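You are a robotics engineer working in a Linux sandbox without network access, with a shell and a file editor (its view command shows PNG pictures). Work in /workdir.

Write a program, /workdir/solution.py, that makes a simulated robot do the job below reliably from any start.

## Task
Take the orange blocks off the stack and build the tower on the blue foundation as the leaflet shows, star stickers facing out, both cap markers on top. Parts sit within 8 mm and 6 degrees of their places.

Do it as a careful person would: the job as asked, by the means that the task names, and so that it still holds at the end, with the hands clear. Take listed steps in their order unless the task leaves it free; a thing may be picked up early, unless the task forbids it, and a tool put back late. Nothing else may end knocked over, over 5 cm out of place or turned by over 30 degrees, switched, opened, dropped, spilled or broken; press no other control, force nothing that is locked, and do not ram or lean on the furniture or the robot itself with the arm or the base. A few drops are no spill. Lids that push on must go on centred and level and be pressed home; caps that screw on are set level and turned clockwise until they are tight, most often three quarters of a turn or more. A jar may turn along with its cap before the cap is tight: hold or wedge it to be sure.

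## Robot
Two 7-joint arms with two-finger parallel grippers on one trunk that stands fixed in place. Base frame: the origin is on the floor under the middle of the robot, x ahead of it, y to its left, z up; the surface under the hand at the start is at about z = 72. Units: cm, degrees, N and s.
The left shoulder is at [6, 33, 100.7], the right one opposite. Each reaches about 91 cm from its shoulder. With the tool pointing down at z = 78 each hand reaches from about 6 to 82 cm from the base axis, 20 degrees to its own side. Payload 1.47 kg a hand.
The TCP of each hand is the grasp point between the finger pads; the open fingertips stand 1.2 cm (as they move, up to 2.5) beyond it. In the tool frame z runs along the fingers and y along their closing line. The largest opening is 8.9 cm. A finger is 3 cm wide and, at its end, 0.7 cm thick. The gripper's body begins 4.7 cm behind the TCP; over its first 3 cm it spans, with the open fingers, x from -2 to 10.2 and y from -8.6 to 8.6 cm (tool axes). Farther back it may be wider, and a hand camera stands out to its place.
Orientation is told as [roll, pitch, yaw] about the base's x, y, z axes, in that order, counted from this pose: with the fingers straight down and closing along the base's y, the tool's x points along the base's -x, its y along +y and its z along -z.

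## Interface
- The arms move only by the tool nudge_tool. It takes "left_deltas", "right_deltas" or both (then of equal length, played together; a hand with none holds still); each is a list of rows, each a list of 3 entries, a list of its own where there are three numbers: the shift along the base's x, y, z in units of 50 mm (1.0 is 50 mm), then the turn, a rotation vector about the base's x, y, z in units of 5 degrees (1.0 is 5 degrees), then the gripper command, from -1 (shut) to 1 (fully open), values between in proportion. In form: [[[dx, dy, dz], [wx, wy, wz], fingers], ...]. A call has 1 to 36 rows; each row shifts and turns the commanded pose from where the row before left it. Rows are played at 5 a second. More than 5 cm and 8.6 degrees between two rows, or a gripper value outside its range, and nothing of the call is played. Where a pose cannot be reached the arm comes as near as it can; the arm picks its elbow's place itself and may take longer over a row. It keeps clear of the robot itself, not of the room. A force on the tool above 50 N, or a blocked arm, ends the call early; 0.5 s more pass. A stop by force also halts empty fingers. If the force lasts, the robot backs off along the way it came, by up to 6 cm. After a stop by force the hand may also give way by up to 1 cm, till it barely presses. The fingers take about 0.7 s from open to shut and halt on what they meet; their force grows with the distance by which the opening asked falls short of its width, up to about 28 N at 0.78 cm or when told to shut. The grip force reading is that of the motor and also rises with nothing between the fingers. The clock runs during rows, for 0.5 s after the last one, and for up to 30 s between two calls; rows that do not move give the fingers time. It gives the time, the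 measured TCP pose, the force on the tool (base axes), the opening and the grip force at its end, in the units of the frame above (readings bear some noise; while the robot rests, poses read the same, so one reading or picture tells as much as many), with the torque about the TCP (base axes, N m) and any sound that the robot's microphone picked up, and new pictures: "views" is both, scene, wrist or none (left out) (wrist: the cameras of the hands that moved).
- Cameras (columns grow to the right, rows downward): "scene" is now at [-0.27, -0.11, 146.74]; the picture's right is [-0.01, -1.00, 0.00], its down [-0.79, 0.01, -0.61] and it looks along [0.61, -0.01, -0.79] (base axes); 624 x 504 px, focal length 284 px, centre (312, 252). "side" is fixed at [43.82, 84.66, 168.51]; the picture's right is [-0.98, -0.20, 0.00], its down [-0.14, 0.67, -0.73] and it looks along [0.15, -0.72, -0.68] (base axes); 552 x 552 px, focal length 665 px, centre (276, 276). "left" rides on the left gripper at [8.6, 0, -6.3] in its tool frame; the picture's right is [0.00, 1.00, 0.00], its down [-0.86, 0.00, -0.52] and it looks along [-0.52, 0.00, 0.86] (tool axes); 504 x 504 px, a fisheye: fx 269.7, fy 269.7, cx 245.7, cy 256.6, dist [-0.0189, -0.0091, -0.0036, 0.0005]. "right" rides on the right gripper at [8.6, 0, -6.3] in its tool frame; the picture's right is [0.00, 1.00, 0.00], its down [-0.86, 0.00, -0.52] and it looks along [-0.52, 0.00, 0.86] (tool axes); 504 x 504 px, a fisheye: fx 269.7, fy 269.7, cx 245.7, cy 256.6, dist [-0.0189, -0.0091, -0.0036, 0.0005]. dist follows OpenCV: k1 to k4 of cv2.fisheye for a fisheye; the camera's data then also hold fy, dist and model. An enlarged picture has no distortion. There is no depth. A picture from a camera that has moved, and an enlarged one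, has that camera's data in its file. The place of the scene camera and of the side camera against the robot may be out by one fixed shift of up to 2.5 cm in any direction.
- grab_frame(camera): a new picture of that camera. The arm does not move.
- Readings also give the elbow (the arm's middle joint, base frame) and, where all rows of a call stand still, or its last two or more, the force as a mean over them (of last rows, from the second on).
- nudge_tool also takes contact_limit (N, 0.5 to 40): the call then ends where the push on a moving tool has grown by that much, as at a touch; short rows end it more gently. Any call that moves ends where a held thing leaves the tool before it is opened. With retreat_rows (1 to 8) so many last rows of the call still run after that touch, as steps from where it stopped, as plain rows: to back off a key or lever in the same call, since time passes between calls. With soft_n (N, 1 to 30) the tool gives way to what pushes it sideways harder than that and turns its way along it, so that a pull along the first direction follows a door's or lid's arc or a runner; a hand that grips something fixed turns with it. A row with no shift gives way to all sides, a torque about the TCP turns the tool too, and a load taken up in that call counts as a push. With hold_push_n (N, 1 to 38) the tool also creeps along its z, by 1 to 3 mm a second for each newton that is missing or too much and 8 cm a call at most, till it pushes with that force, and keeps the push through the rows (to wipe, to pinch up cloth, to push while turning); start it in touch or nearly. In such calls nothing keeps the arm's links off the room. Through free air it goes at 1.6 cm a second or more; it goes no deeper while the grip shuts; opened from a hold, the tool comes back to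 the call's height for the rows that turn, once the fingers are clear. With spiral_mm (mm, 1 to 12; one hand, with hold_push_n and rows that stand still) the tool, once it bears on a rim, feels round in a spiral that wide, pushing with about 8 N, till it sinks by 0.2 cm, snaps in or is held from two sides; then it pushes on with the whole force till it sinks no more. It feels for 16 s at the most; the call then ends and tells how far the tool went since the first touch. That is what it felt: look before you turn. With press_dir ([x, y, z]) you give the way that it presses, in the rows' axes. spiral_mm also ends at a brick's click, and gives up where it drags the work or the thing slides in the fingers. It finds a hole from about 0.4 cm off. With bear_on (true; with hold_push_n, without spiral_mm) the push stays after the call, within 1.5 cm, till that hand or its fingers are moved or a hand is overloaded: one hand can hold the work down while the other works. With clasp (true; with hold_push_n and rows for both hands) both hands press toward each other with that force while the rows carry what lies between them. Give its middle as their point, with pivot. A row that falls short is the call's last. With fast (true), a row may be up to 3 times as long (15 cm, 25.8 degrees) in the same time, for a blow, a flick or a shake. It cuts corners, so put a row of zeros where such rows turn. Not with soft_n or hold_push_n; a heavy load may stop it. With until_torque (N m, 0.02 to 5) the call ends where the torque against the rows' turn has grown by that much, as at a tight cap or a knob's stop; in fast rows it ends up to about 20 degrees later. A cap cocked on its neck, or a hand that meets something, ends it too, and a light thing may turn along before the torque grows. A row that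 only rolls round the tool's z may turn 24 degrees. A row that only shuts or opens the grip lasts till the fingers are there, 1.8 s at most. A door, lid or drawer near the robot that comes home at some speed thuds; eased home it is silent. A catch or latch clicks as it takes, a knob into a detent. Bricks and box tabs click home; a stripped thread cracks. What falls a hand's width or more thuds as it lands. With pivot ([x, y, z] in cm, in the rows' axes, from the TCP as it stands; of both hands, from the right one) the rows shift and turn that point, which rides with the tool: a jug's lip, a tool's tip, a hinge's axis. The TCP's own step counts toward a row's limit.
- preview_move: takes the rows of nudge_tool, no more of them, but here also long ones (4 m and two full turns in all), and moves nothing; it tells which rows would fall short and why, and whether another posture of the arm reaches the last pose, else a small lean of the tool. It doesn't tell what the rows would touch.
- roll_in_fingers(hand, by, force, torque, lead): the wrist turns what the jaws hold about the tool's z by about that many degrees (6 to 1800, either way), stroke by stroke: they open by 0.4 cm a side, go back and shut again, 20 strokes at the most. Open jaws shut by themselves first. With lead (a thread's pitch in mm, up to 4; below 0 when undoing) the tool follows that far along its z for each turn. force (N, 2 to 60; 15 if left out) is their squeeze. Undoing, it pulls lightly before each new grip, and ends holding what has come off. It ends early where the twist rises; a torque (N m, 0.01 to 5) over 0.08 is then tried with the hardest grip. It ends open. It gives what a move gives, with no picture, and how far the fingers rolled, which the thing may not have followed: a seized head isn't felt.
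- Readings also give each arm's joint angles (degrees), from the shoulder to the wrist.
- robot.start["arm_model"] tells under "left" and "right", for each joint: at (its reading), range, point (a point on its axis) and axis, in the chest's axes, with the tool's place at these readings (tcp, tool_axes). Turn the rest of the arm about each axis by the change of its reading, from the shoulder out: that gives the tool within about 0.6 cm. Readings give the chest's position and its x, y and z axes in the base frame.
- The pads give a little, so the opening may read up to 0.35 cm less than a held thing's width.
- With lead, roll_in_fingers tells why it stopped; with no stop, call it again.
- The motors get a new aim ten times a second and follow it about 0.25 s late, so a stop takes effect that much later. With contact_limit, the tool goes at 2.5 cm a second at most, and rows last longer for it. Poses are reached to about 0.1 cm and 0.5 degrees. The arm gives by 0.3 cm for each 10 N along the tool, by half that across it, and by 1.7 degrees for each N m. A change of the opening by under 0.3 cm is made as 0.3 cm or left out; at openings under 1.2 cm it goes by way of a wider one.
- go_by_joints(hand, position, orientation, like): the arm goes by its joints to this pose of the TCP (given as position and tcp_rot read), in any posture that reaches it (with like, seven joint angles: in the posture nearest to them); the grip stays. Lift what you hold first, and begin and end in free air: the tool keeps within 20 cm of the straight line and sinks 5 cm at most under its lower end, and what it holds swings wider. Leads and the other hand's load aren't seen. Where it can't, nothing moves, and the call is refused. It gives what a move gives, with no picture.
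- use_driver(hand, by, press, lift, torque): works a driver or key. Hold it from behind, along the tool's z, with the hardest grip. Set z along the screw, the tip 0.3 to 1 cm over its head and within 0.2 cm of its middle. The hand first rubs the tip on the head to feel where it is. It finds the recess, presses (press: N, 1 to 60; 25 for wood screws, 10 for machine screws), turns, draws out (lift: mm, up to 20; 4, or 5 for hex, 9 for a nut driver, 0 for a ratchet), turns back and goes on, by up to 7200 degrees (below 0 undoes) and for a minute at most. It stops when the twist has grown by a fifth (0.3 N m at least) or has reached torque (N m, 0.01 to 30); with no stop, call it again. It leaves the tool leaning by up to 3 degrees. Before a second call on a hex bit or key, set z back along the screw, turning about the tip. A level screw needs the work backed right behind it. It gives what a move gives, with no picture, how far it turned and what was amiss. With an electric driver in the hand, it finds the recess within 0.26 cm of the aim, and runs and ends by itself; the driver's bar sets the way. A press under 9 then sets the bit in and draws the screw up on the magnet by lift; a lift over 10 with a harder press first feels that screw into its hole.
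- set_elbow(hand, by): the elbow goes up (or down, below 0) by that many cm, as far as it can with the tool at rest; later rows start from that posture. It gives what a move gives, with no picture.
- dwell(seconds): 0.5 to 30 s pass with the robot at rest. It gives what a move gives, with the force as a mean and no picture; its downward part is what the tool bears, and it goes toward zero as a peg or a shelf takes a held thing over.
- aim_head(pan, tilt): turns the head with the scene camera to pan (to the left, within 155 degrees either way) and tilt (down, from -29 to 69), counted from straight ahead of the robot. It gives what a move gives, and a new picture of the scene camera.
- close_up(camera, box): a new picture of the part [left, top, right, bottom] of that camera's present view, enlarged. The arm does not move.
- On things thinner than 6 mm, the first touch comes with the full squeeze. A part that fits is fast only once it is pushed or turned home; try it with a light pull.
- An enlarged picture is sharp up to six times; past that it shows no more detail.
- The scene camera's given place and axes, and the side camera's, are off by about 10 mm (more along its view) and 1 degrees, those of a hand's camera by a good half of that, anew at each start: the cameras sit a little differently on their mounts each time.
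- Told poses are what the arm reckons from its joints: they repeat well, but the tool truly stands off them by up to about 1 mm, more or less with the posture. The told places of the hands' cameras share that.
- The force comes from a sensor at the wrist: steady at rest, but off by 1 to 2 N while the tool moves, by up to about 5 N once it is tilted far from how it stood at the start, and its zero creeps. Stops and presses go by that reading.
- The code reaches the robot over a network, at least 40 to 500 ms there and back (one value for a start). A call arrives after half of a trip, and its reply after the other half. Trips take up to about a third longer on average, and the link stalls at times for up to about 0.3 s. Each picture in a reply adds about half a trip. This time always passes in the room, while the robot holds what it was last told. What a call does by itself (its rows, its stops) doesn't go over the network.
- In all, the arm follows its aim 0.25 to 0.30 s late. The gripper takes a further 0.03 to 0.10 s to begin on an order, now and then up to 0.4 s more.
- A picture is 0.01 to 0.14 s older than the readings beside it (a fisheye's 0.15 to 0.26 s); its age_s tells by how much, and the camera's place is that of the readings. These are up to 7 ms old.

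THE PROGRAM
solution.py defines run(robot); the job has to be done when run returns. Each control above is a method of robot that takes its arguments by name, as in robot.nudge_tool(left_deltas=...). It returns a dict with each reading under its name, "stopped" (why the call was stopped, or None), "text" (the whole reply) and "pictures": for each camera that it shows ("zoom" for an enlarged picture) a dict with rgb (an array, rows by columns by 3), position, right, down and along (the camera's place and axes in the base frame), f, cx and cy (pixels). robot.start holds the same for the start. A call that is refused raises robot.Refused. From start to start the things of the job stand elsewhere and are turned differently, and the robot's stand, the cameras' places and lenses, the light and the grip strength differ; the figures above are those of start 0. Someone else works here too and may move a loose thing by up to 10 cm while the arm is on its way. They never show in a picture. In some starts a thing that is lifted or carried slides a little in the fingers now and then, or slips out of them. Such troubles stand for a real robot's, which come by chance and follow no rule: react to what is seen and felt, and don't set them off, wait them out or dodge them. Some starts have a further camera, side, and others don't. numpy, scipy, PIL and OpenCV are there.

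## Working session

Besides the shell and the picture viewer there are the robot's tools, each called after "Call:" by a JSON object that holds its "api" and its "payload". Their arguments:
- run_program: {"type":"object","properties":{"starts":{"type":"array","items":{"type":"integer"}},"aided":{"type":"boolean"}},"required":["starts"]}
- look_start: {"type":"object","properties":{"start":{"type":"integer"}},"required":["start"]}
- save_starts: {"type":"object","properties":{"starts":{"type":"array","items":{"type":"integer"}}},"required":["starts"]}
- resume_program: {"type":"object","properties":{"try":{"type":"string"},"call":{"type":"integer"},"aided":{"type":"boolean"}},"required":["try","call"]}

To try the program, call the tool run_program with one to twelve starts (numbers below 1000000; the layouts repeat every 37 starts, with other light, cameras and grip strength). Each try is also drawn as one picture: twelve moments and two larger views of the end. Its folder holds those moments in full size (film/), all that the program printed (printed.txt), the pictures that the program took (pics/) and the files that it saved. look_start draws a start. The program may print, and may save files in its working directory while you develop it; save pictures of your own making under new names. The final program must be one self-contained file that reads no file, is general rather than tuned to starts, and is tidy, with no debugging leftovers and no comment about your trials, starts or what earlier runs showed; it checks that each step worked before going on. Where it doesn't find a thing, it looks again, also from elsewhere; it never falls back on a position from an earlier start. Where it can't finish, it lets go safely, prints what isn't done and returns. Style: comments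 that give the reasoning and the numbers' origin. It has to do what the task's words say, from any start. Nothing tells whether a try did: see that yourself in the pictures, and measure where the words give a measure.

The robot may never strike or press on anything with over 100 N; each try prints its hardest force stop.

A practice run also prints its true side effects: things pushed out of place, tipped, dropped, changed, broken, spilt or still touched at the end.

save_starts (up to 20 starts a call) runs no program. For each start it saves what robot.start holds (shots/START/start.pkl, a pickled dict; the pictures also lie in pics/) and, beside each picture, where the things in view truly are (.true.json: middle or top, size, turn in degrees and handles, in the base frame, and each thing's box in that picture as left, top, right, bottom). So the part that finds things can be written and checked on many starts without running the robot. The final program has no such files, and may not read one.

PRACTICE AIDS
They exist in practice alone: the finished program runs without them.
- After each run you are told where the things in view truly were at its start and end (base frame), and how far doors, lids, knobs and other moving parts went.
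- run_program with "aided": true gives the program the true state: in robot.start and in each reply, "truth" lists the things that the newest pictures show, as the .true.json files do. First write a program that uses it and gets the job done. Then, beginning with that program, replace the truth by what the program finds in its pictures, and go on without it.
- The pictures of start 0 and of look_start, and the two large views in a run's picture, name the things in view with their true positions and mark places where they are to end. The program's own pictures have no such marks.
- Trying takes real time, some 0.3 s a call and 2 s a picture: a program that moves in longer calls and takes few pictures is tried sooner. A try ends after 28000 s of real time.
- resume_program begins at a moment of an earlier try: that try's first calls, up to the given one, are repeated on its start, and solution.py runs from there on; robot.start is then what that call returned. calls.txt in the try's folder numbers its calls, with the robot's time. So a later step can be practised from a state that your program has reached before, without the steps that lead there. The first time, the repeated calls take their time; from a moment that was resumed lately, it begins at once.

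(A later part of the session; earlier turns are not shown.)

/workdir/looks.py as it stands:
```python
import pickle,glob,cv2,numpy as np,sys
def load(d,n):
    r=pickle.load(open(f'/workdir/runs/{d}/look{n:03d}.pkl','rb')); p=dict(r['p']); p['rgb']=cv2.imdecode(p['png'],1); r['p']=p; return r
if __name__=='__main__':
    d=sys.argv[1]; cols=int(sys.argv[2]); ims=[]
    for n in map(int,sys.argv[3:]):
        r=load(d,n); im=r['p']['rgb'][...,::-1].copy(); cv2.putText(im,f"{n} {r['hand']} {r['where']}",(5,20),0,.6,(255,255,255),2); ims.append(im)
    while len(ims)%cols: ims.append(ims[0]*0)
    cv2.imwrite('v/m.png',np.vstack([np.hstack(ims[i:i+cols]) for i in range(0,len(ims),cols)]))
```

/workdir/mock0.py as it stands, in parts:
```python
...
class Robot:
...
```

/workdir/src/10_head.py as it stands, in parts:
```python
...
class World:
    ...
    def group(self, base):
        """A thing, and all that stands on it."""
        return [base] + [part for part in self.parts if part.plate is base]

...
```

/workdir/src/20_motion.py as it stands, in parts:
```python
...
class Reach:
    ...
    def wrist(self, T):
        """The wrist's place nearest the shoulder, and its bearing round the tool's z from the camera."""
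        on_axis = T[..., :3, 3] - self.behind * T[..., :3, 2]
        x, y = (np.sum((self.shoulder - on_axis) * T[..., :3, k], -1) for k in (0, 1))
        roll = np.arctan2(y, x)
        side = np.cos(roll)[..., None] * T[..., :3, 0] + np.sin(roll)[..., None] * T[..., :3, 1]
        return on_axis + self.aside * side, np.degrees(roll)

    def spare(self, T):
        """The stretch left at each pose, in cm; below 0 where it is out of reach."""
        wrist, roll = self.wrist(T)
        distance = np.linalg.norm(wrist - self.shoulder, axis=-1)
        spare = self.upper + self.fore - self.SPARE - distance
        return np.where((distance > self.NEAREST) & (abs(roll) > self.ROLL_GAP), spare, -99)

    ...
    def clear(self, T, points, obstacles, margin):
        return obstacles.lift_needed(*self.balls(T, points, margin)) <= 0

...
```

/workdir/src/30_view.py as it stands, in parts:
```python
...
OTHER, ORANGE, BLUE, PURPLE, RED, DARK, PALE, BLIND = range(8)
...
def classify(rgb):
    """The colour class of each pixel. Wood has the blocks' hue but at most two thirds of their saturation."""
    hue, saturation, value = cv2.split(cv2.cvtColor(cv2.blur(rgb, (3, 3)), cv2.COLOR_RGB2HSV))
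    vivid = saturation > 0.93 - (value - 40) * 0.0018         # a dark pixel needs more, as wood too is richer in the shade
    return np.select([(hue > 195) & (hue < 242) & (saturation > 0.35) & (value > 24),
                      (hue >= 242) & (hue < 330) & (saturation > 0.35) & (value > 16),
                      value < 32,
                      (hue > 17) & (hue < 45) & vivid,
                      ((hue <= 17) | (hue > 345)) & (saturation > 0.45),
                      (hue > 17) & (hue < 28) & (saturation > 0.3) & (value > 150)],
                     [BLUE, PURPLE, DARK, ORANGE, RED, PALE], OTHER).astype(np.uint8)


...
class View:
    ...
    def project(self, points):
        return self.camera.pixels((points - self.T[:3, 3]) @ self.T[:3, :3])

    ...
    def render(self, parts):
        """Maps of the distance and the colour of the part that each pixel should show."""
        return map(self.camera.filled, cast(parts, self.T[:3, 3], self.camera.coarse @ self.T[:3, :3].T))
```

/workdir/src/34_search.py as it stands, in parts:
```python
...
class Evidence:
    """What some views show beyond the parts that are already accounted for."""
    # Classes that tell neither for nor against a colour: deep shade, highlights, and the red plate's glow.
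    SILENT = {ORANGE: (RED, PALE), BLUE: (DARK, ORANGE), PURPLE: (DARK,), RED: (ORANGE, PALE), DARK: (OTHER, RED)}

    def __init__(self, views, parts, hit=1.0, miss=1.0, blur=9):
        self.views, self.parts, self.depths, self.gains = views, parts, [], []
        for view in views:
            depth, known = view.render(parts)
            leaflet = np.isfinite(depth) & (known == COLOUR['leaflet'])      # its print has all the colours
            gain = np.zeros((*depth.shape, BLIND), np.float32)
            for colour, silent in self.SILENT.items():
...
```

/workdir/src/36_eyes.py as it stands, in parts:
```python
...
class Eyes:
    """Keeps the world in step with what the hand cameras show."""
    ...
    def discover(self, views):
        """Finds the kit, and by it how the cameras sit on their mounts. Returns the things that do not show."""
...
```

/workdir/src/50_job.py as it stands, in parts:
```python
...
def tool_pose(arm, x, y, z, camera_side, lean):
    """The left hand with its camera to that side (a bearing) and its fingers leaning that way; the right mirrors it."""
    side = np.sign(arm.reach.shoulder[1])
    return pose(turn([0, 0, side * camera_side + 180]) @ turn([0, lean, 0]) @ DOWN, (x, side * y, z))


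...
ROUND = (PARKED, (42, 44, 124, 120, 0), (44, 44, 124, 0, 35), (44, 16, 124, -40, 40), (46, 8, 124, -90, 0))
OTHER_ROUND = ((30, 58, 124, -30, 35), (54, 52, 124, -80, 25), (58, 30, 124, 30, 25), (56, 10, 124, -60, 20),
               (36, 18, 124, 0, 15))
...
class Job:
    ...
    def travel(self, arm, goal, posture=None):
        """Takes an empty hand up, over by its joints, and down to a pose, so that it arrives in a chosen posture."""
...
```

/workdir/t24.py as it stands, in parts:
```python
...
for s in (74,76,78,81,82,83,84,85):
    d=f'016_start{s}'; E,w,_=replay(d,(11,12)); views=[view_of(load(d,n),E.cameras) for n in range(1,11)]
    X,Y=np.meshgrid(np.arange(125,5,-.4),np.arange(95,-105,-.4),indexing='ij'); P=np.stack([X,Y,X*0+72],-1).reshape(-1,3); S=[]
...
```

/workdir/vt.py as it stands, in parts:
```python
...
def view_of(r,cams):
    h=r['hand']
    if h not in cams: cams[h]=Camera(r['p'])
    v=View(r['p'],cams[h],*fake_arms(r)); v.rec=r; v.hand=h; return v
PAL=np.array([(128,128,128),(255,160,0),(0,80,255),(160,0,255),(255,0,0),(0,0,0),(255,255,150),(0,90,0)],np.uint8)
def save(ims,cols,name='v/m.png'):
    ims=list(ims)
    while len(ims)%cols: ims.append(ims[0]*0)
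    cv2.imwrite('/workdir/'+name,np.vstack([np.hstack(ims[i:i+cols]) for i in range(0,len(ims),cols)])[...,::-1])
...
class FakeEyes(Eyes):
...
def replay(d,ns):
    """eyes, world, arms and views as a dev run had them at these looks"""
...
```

View /workdir/v/m.png

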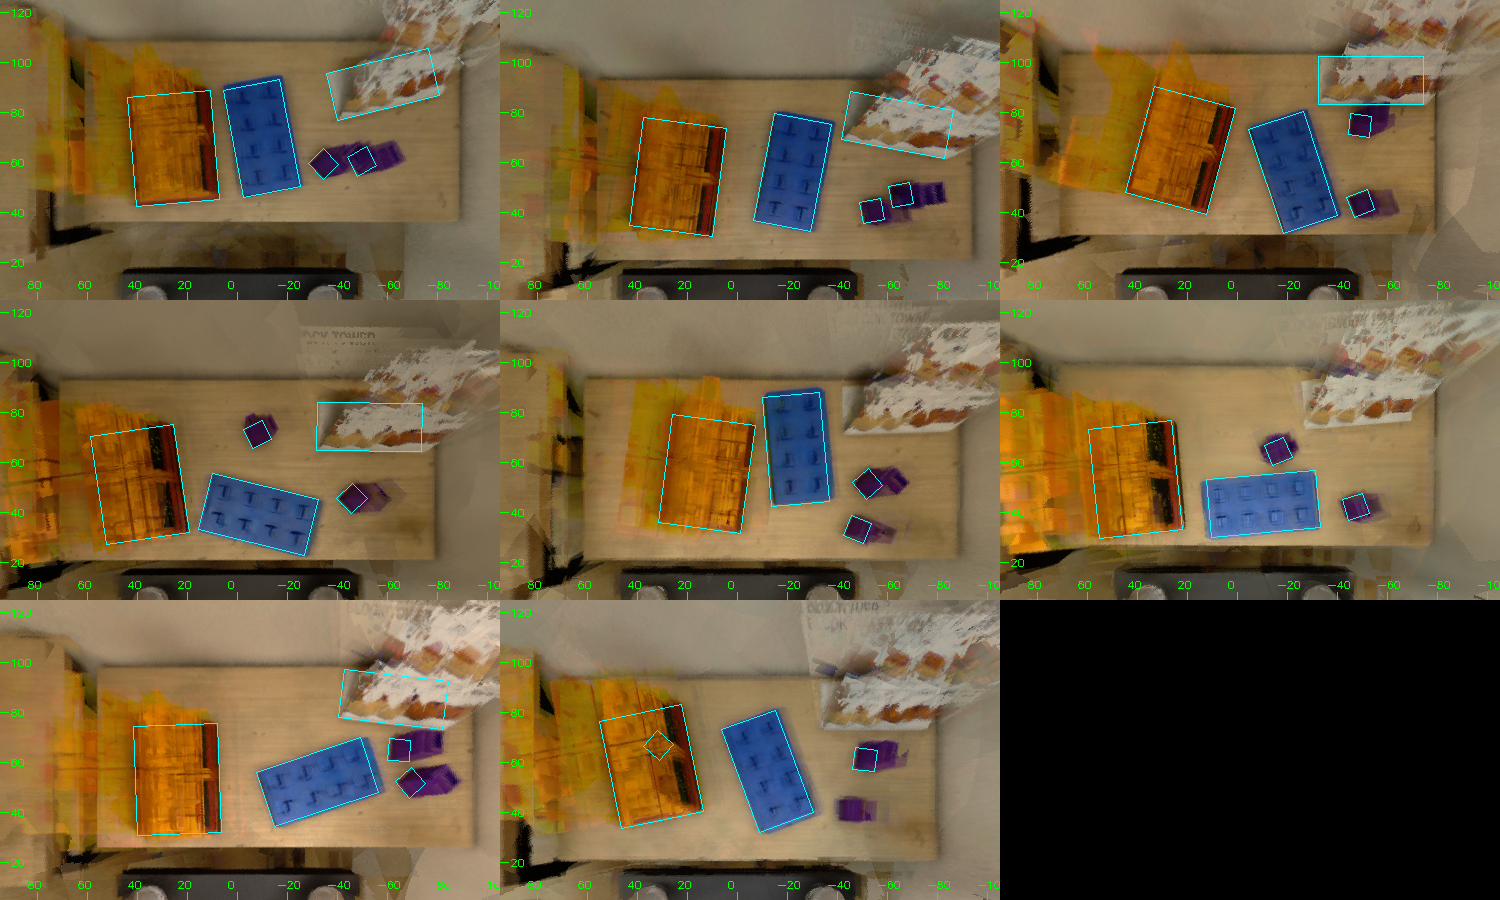

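```bash
cd /workdir && export OMP_NUM_THREADS=1; cat > t25.py <<'EOF'
from vt import *
_l=Eyes.locate; log=[]
def l2(s,views,group,seeds,miss=1.0):
    T,sh=_l(s,views,group,seeds,miss)
    if len(seeds)>1500 or len(log)<2: log.append(f'{group[0].kind} {T[:2,3].round()} {sh:.2f}')
    return T,sh
Eyes.locate=l2
Eyes.review=lambda s,v:[]
for d in sys.argv[1:]:
    E=FakeEyes(); log.clear(); views=[view_of(load(d,n),E.cameras) for n in range(1,11)]; t=time.time(); m=E.discover(views)
    print(d,[q.kind for q in m],*log,f'{time.time()-t:.0f}s',sep=' | ')
EOF
python3 t25.py 016_start80 016_start82 > v/a.txt & python3 t25.py 016_start83 016_start85; wait; cat v/a.txt; head -3 runs/016_start8[0235]/out.txt | cut -c1-120
```

```text
016_start83 | ['cap'] | stack [53. 41.] 0.82 | foundation [ 44. -10.] 0.77 | cap [ 64. -16.] 0.49 | cap [ 42. -47.] 0.13 | 5s
016_start85 | ['cap'] | stack [58. 34.] 0.88 | foundation [ 56. -12.] 0.97 | cap [ 61. -51.] 0.67 | cap [67. 32.] 0.00 | 5s
016_start80 | ['cap'] | stack [66. 31.] 0.89 | foundation [64. -9.] 0.93 | cap [ 54. -51.] 0.56 | cap [65. 30.] 0.00 | 5s
016_start82 | ['cap'] | stack [55. 12.] 0.91 | foundation [ 65. -23.] 0.95 | cap [ 51. -52.] 0.60 | cap [ 33. -48.] 0.12 | 5s
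==> runs/016_start80/out.txt <==
   [17] review, missing [] 7.0s
       foundation [64.2 -8.8 72. ] err -0.09 -0.10 -0.05 yaw 0.2 tilt 0/0 on None 
t=82 call 41 next: left block [55.9 33.1 85.2] lean 0 w 5.3 tip 0 -> step 2, block 4 4.0s

==> runs/016_start82/out.txt <==
   [17] review, missing [] 8.9s
       foundation [ 65.7 -23.8  72. ] err -0.16 0.17 -0.05 yaw 0.5 tilt 0/0 on None 
t=88 call 41 next: right block [65.8 10.6 85.2] lean 30 w 5.3 tip 0 -> step 2, block 1 2.6s

==> runs/016_start83/out.txt <==
   [17] review, missing [] 8.1s
       foundation [ 42.7 -10.   72. ] err -0.08 -0.00 -0.05 yaw -0.0 tilt 0/0 on None 
t=81 call 41 next: left block [42.6 38.5 85.2] lean 0 w 5.3 tip 0 -> step 2, block 4 2.7s

==> runs/016_start85/out.txt <==
   [17] review, missing [] 8.5s
       foundation [ 56.3 -12.   72. ] err -0.11 0.11 -0.05 yaw -0.3 tilt 0/0 on None 
t=84 call 41 next: left block [68.3 36.  85.2] lean 20 w 5.3 tip 0 -> step 2, block 1 2.6s
```

```bash
cd /workdir && cat > t26.py <<'EOF'
from vt import *
rows=[]
for d,c in (('016_start82',(33.4,-48.2)),('016_start85',(41.1,-43.8)),('016_start80',(34.2,-39.7))):
    cams={}; a=[];b=[]
    for n in range(1,11):
        v=view_of(load(d,n),cams); x,y=np.int32(v.project(np.array([*c,76.7])))
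        f=lambda im:cv2.getRectSubPix(im,(140,140),(float(x),float(y)))
        a.append(f(np.uint8(v.rgb))); b.append(f(PAL[v.classes]))
    rows+=a+b
save(rows,10)
EOF
python3 t26.py
```

```text
(no output)
```

View /workdir/v/m.png

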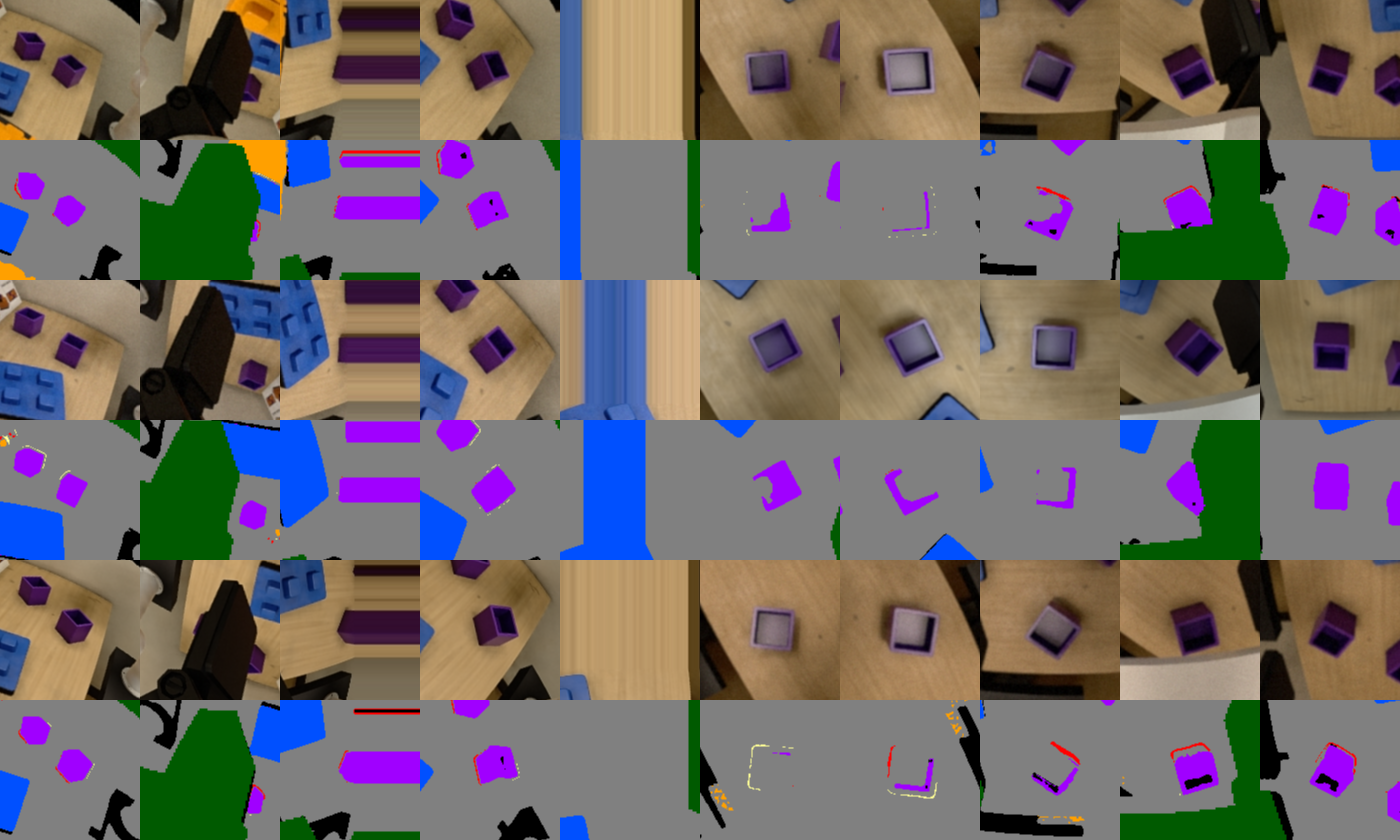

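```bash
cd /workdir && cat > t27.py <<'EOF'
from vt import *
H=np.zeros((2,24,10)); hb=np.r_[np.arange(0,361,15)]
for s in range(74,86):
    d=f'016_start{s}'; N=17 if s in(80,82,83,85) else 10; E,w,_=replay(d,(N+1,N+2))
    for n in range(1,11):
        v=view_of(load(d,n),E.cameras); depth,known=v.render(w.parts)
        h,sa,va=cv2.split(cv2.cvtColor(cv2.blur(v.rgb,(3,3)),cv2.COLOR_RGB2HSV))
        m=np.uint8(known==PURPLE); ok=(v.classes!=BLIND)&(v.classes!=PURPLE)&(va>=32)
        ins=(cv2.erode(m,np.ones((5,5)))>0)&ok; out=(cv2.dilate(m,np.ones((61,61)))>0)&(cv2.dilate(m,np.ones((7,7)))==0)&ok&~np.isfinite(depth)
        for k,q in enumerate((ins,out)): H[k]+=np.histogram2d(h[q],sa[q],(hb,np.r_[np.arange(0,.46,.05),1.01]))[0]
for k in (0,1):
    print('in' if k==0 else 'out (/100)'); 
    for i in range(24):
        if H[k][i].sum()>(200,2000)[k]: print(hb[i],np.int32(H[k][i]/(1,100)[k]))
EOF
python3 t27.py
```

```text
in
0 [  0  28 117  35   3  28 100 206 324 376]
15 [  0   0   1   7   0   0  12  61  57 200]
240 [  0   0 176 617 589 399  55   0   0   0]
255 [  0   0   0  19 133 252 478   0   0   0]
270 [   0    0   29  357 1319 1783 1647    0    0    0]
285 [   0   22  541 1148  848  679  546    0    0    0]
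300 [  0 237 267 359 319 140 258   0   0   0]
315 [  0 705 132 526 137  80 405   0   0   0]
330 [   0  244  902  526   93  102  492  617  797 2483]
345 [  2  63 845  63  48  98 326 500 405 858]
out (/100)
15 [ 0  2  2  5  5  4  3  2  2 29]
30 [   0    0    1   23   50  257  491 1003 2429 5990]
45 [ 0  0  0 15  9  5  1  0  0  0]
```

```bash
cd /workdir && export OMP_NUM_THREADS=1; python3 - <<'EOF'
p='src/30_view.py'; s=open(p).read()
s=s.replace("(hue >= 242) & (hue < 330) & (saturation > 0.35) & (value > 16),","(hue >= 240) & (hue < 348) & (saturation * value > 7.5) & (value > 16),      # pale where it shines")
open(p,'w').write(s)
p='src/34_search.py'; s=open(p).read()
s=s.replace("PURPLE: (DARK,)","PURPLE: (DARK, RED)")
open(p,'w').write(s)
EOF
python3 t25.py 016_start80 016_start82 > v/a.txt & python3 t25.py 016_start83 016_start85; wait; cat v/a.txt; python3 - <<'EOF'
from vt import *
ims=[]
for s,n in ((82,7),(80,6),(85,8),(77,92),(76,3),(79,9)):
    v=view_of(load(f'016_start{s}',n),{}); ims.append(np.uint8(v.rgb*.5+PAL[v.classes]*.5*(v.classes==PURPLE)[...,None]+v.rgb*.5*(v.classes!=PURPLE)[...,None]*.6))
save(ims,3)
EOF
```

```text
016_start83 | [] | stack [53. 41.] 0.82 | foundation [ 44. -10.] 0.77 | cap [ 64. -16.] 0.64 | cap [ 42. -47.] 0.73 | leaflet [ 84. -47.] 0.50 | 11s
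016_start85 | [] | stack [58. 34.] 0.88 | foundation [ 56. -12.] 0.97 | cap [ 41. -44.] 0.79 | cap [ 61. -51.] 0.74 | leaflet [ 83. -53.] 0.45 | 11s
016_start80 | [] | stack [66. 31.] 0.89 | foundation [64. -9.] 0.93 | cap [ 35. -40.] 0.60 | cap [ 54. -51.] 0.66 | leaflet [ 82. -53.] 0.50 | 11s
016_start82 | [] | stack [55. 12.] 0.91 | foundation [ 65. -23.] 0.95 | cap [ 33. -48.] 0.81 | cap [ 52. -52.] 0.74 | leaflet [ 82. -63.] 0.47 | 12s
```

View /workdir/v/m.png

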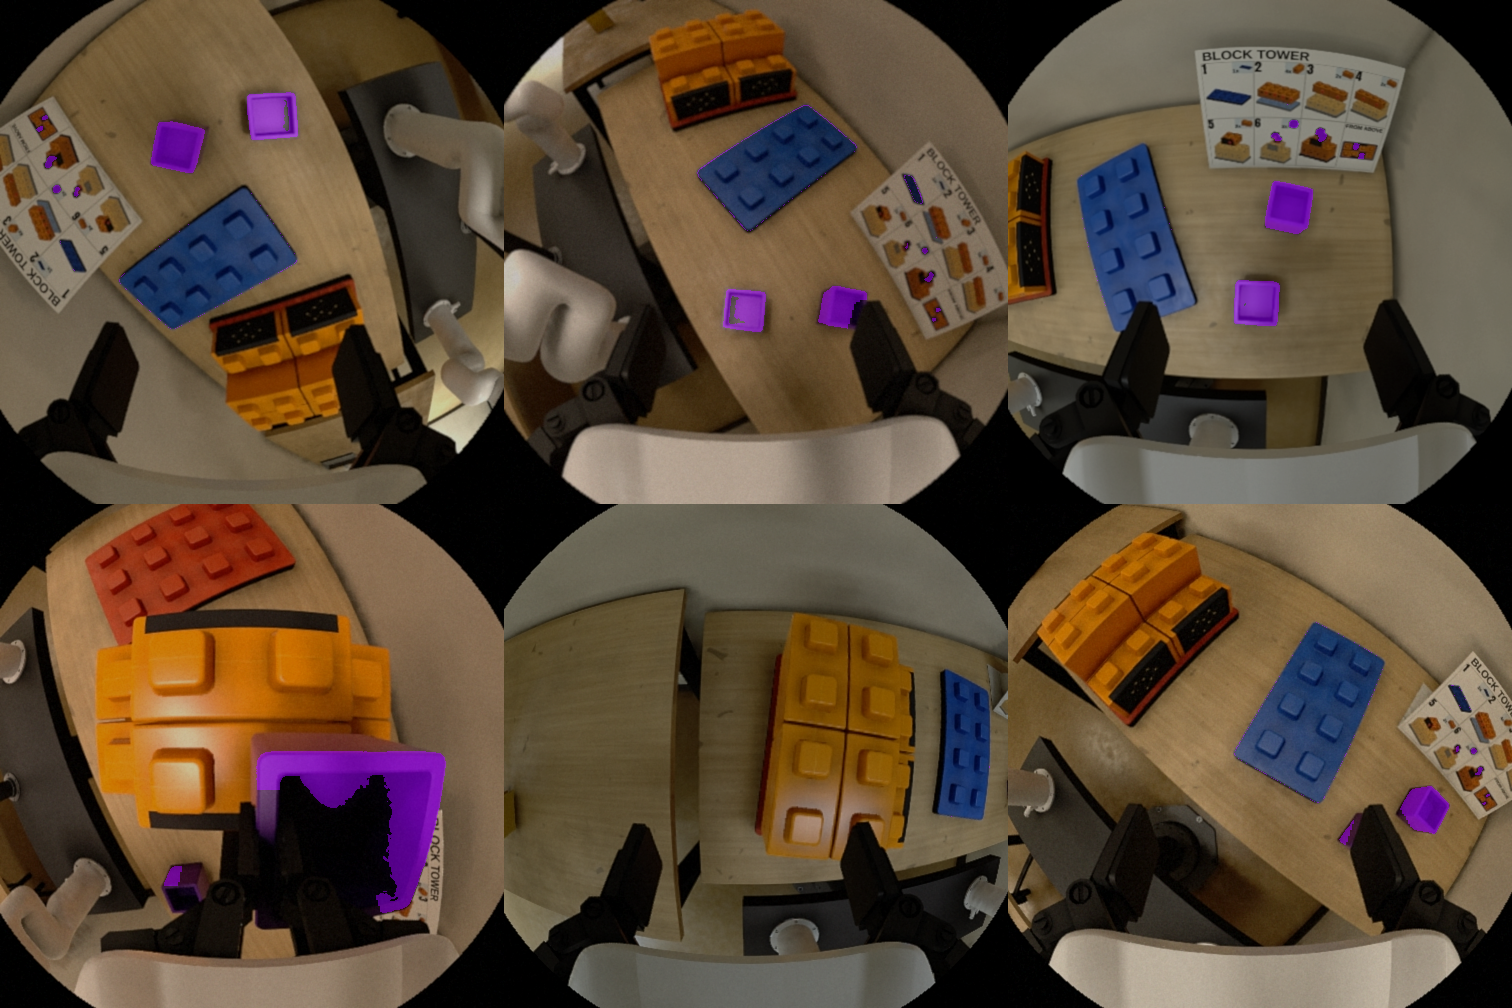

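```bash
cd /workdir && export OMP_NUM_THREADS=1; cat > t28.py <<'EOF'
from mock0 import *
R=Robot(0); job=Job(R)
for a in job.arms.values():
    for p in list(ROUND)+list(OTHER_ROUND)+[(56,50,124,-80,25),(52,30,124,60,20),(54,30,124,30,35),(50,14,124,-60,35),(30,60,124,-40,40),(58,40,126,-100,0),(34,20,124,20,30),(34,20,124,-10,30)]:
        T=tool_pose(a,*p)
        try: job.travel(a,T); r='ok'
        except Trouble as e: r=str(e)
        if a.hand=='left' or r!='ok': print(a.hand,p,round(float(a.reach.spare(T)),1),round(float(a.reach.wrist(T)[1])),r,a.angles.round())
EOF
python3 t28.py; grep -h refused runs/016_*/out.txt | sort | uniq -c | sort -rn | head
```

```text
left (34, 44, 126, -60, 45) 15.4 125 ok [ -58.  -23.    0.  101.   45.  118. -102.]
left (42, 44, 124, 120, 0) 7.7 -77 ok [-17. -10.   0.  82.  -0. 108. 103.]
left (44, 44, 124, 0, 35) 20.2 166 ok [-23. -36.   0. 117.  14.  66. -25.]
left (44, 16, 124, -40, 40) 21.4 166 ok [ 17. -36.   0. 120.  17.  59. -27.]
left (46, 8, 124, -90, 0) 2.1 122 ok [ 32.  11.   0.  56.  -0. 113. -58.]
left (30, 58, 124, -30, 35) 14.1 121 ok [-72. -21.   0.  99.  36. 106. -93.]
left (54, 52, 124, -80, 25) -1.8 91 the left hand has no free path [ -35.   15.    0.   55.   26.  119. -104.]
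left (58, 30, 124, 30, 25) 7.8 -150 ok [ 10.  -2.   0.  82. -16.  81.  40.]
left (56, 10, 124, -60, 20) 3.8 148 ok [ 19.  10.   0.  65.  13.  90. -39.]
left (36, 18, 124, 0, 15) 14.4 -157 ok [ 33. -30.   0. 103.  -8.  94.  31.]
left (56, 50, 124, -80, 25) -2.2 93 the left hand has no free path [ -33.   12.    0.   58.   26.  117. -102.]
left (52, 30, 124, 60, 20) 6.7 -123 ok [ 14.  -2.   0.  77. -19.  99.  70.]
left (54, 30, 124, 30, 35) 14.1 -150 ok [ 14. -16.   0. 101. -25.  71.  47.]
left (50, 14, 124, -60, 35) 13.8 147 ok [ 12. -16.   0. 100.  27.  73. -51.]
left (30, 60, 124, -40, 40) 11.7 114 ok [ -75.  -11.    0.   91.   39.  114. -103.]
left (58, 40, 126, -100, 0) -2.9 72 the left hand has no free path [  -8.    7.    0.   58.   -0.  115. -108.]
left (34, 20, 124, 20, 30) 19.0 -145 ok [ 47. -39.   0. 113. -27.  93.  62.]
left (34, 20, 124, -10, 30) 21.4 -168 ok [ 34. -47.   0. 120. -12.  79.  23.]
right (54, 52, 124, -80, 25) -1.8 -91 the right hand has no free path [ -36.   15.    0.   55.   26.  119. -104.]
right (56, 50, 124, -80, 25) -2.2 -93 the right hand has no free path [ -33.   12.    0.   58.   26.  117. -102.]
right (58, 40, 126, -100, 0) -2.9 -72 the right hand has no free path [  -8.    7.    0.   58.   -0.  115. -108.]
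```

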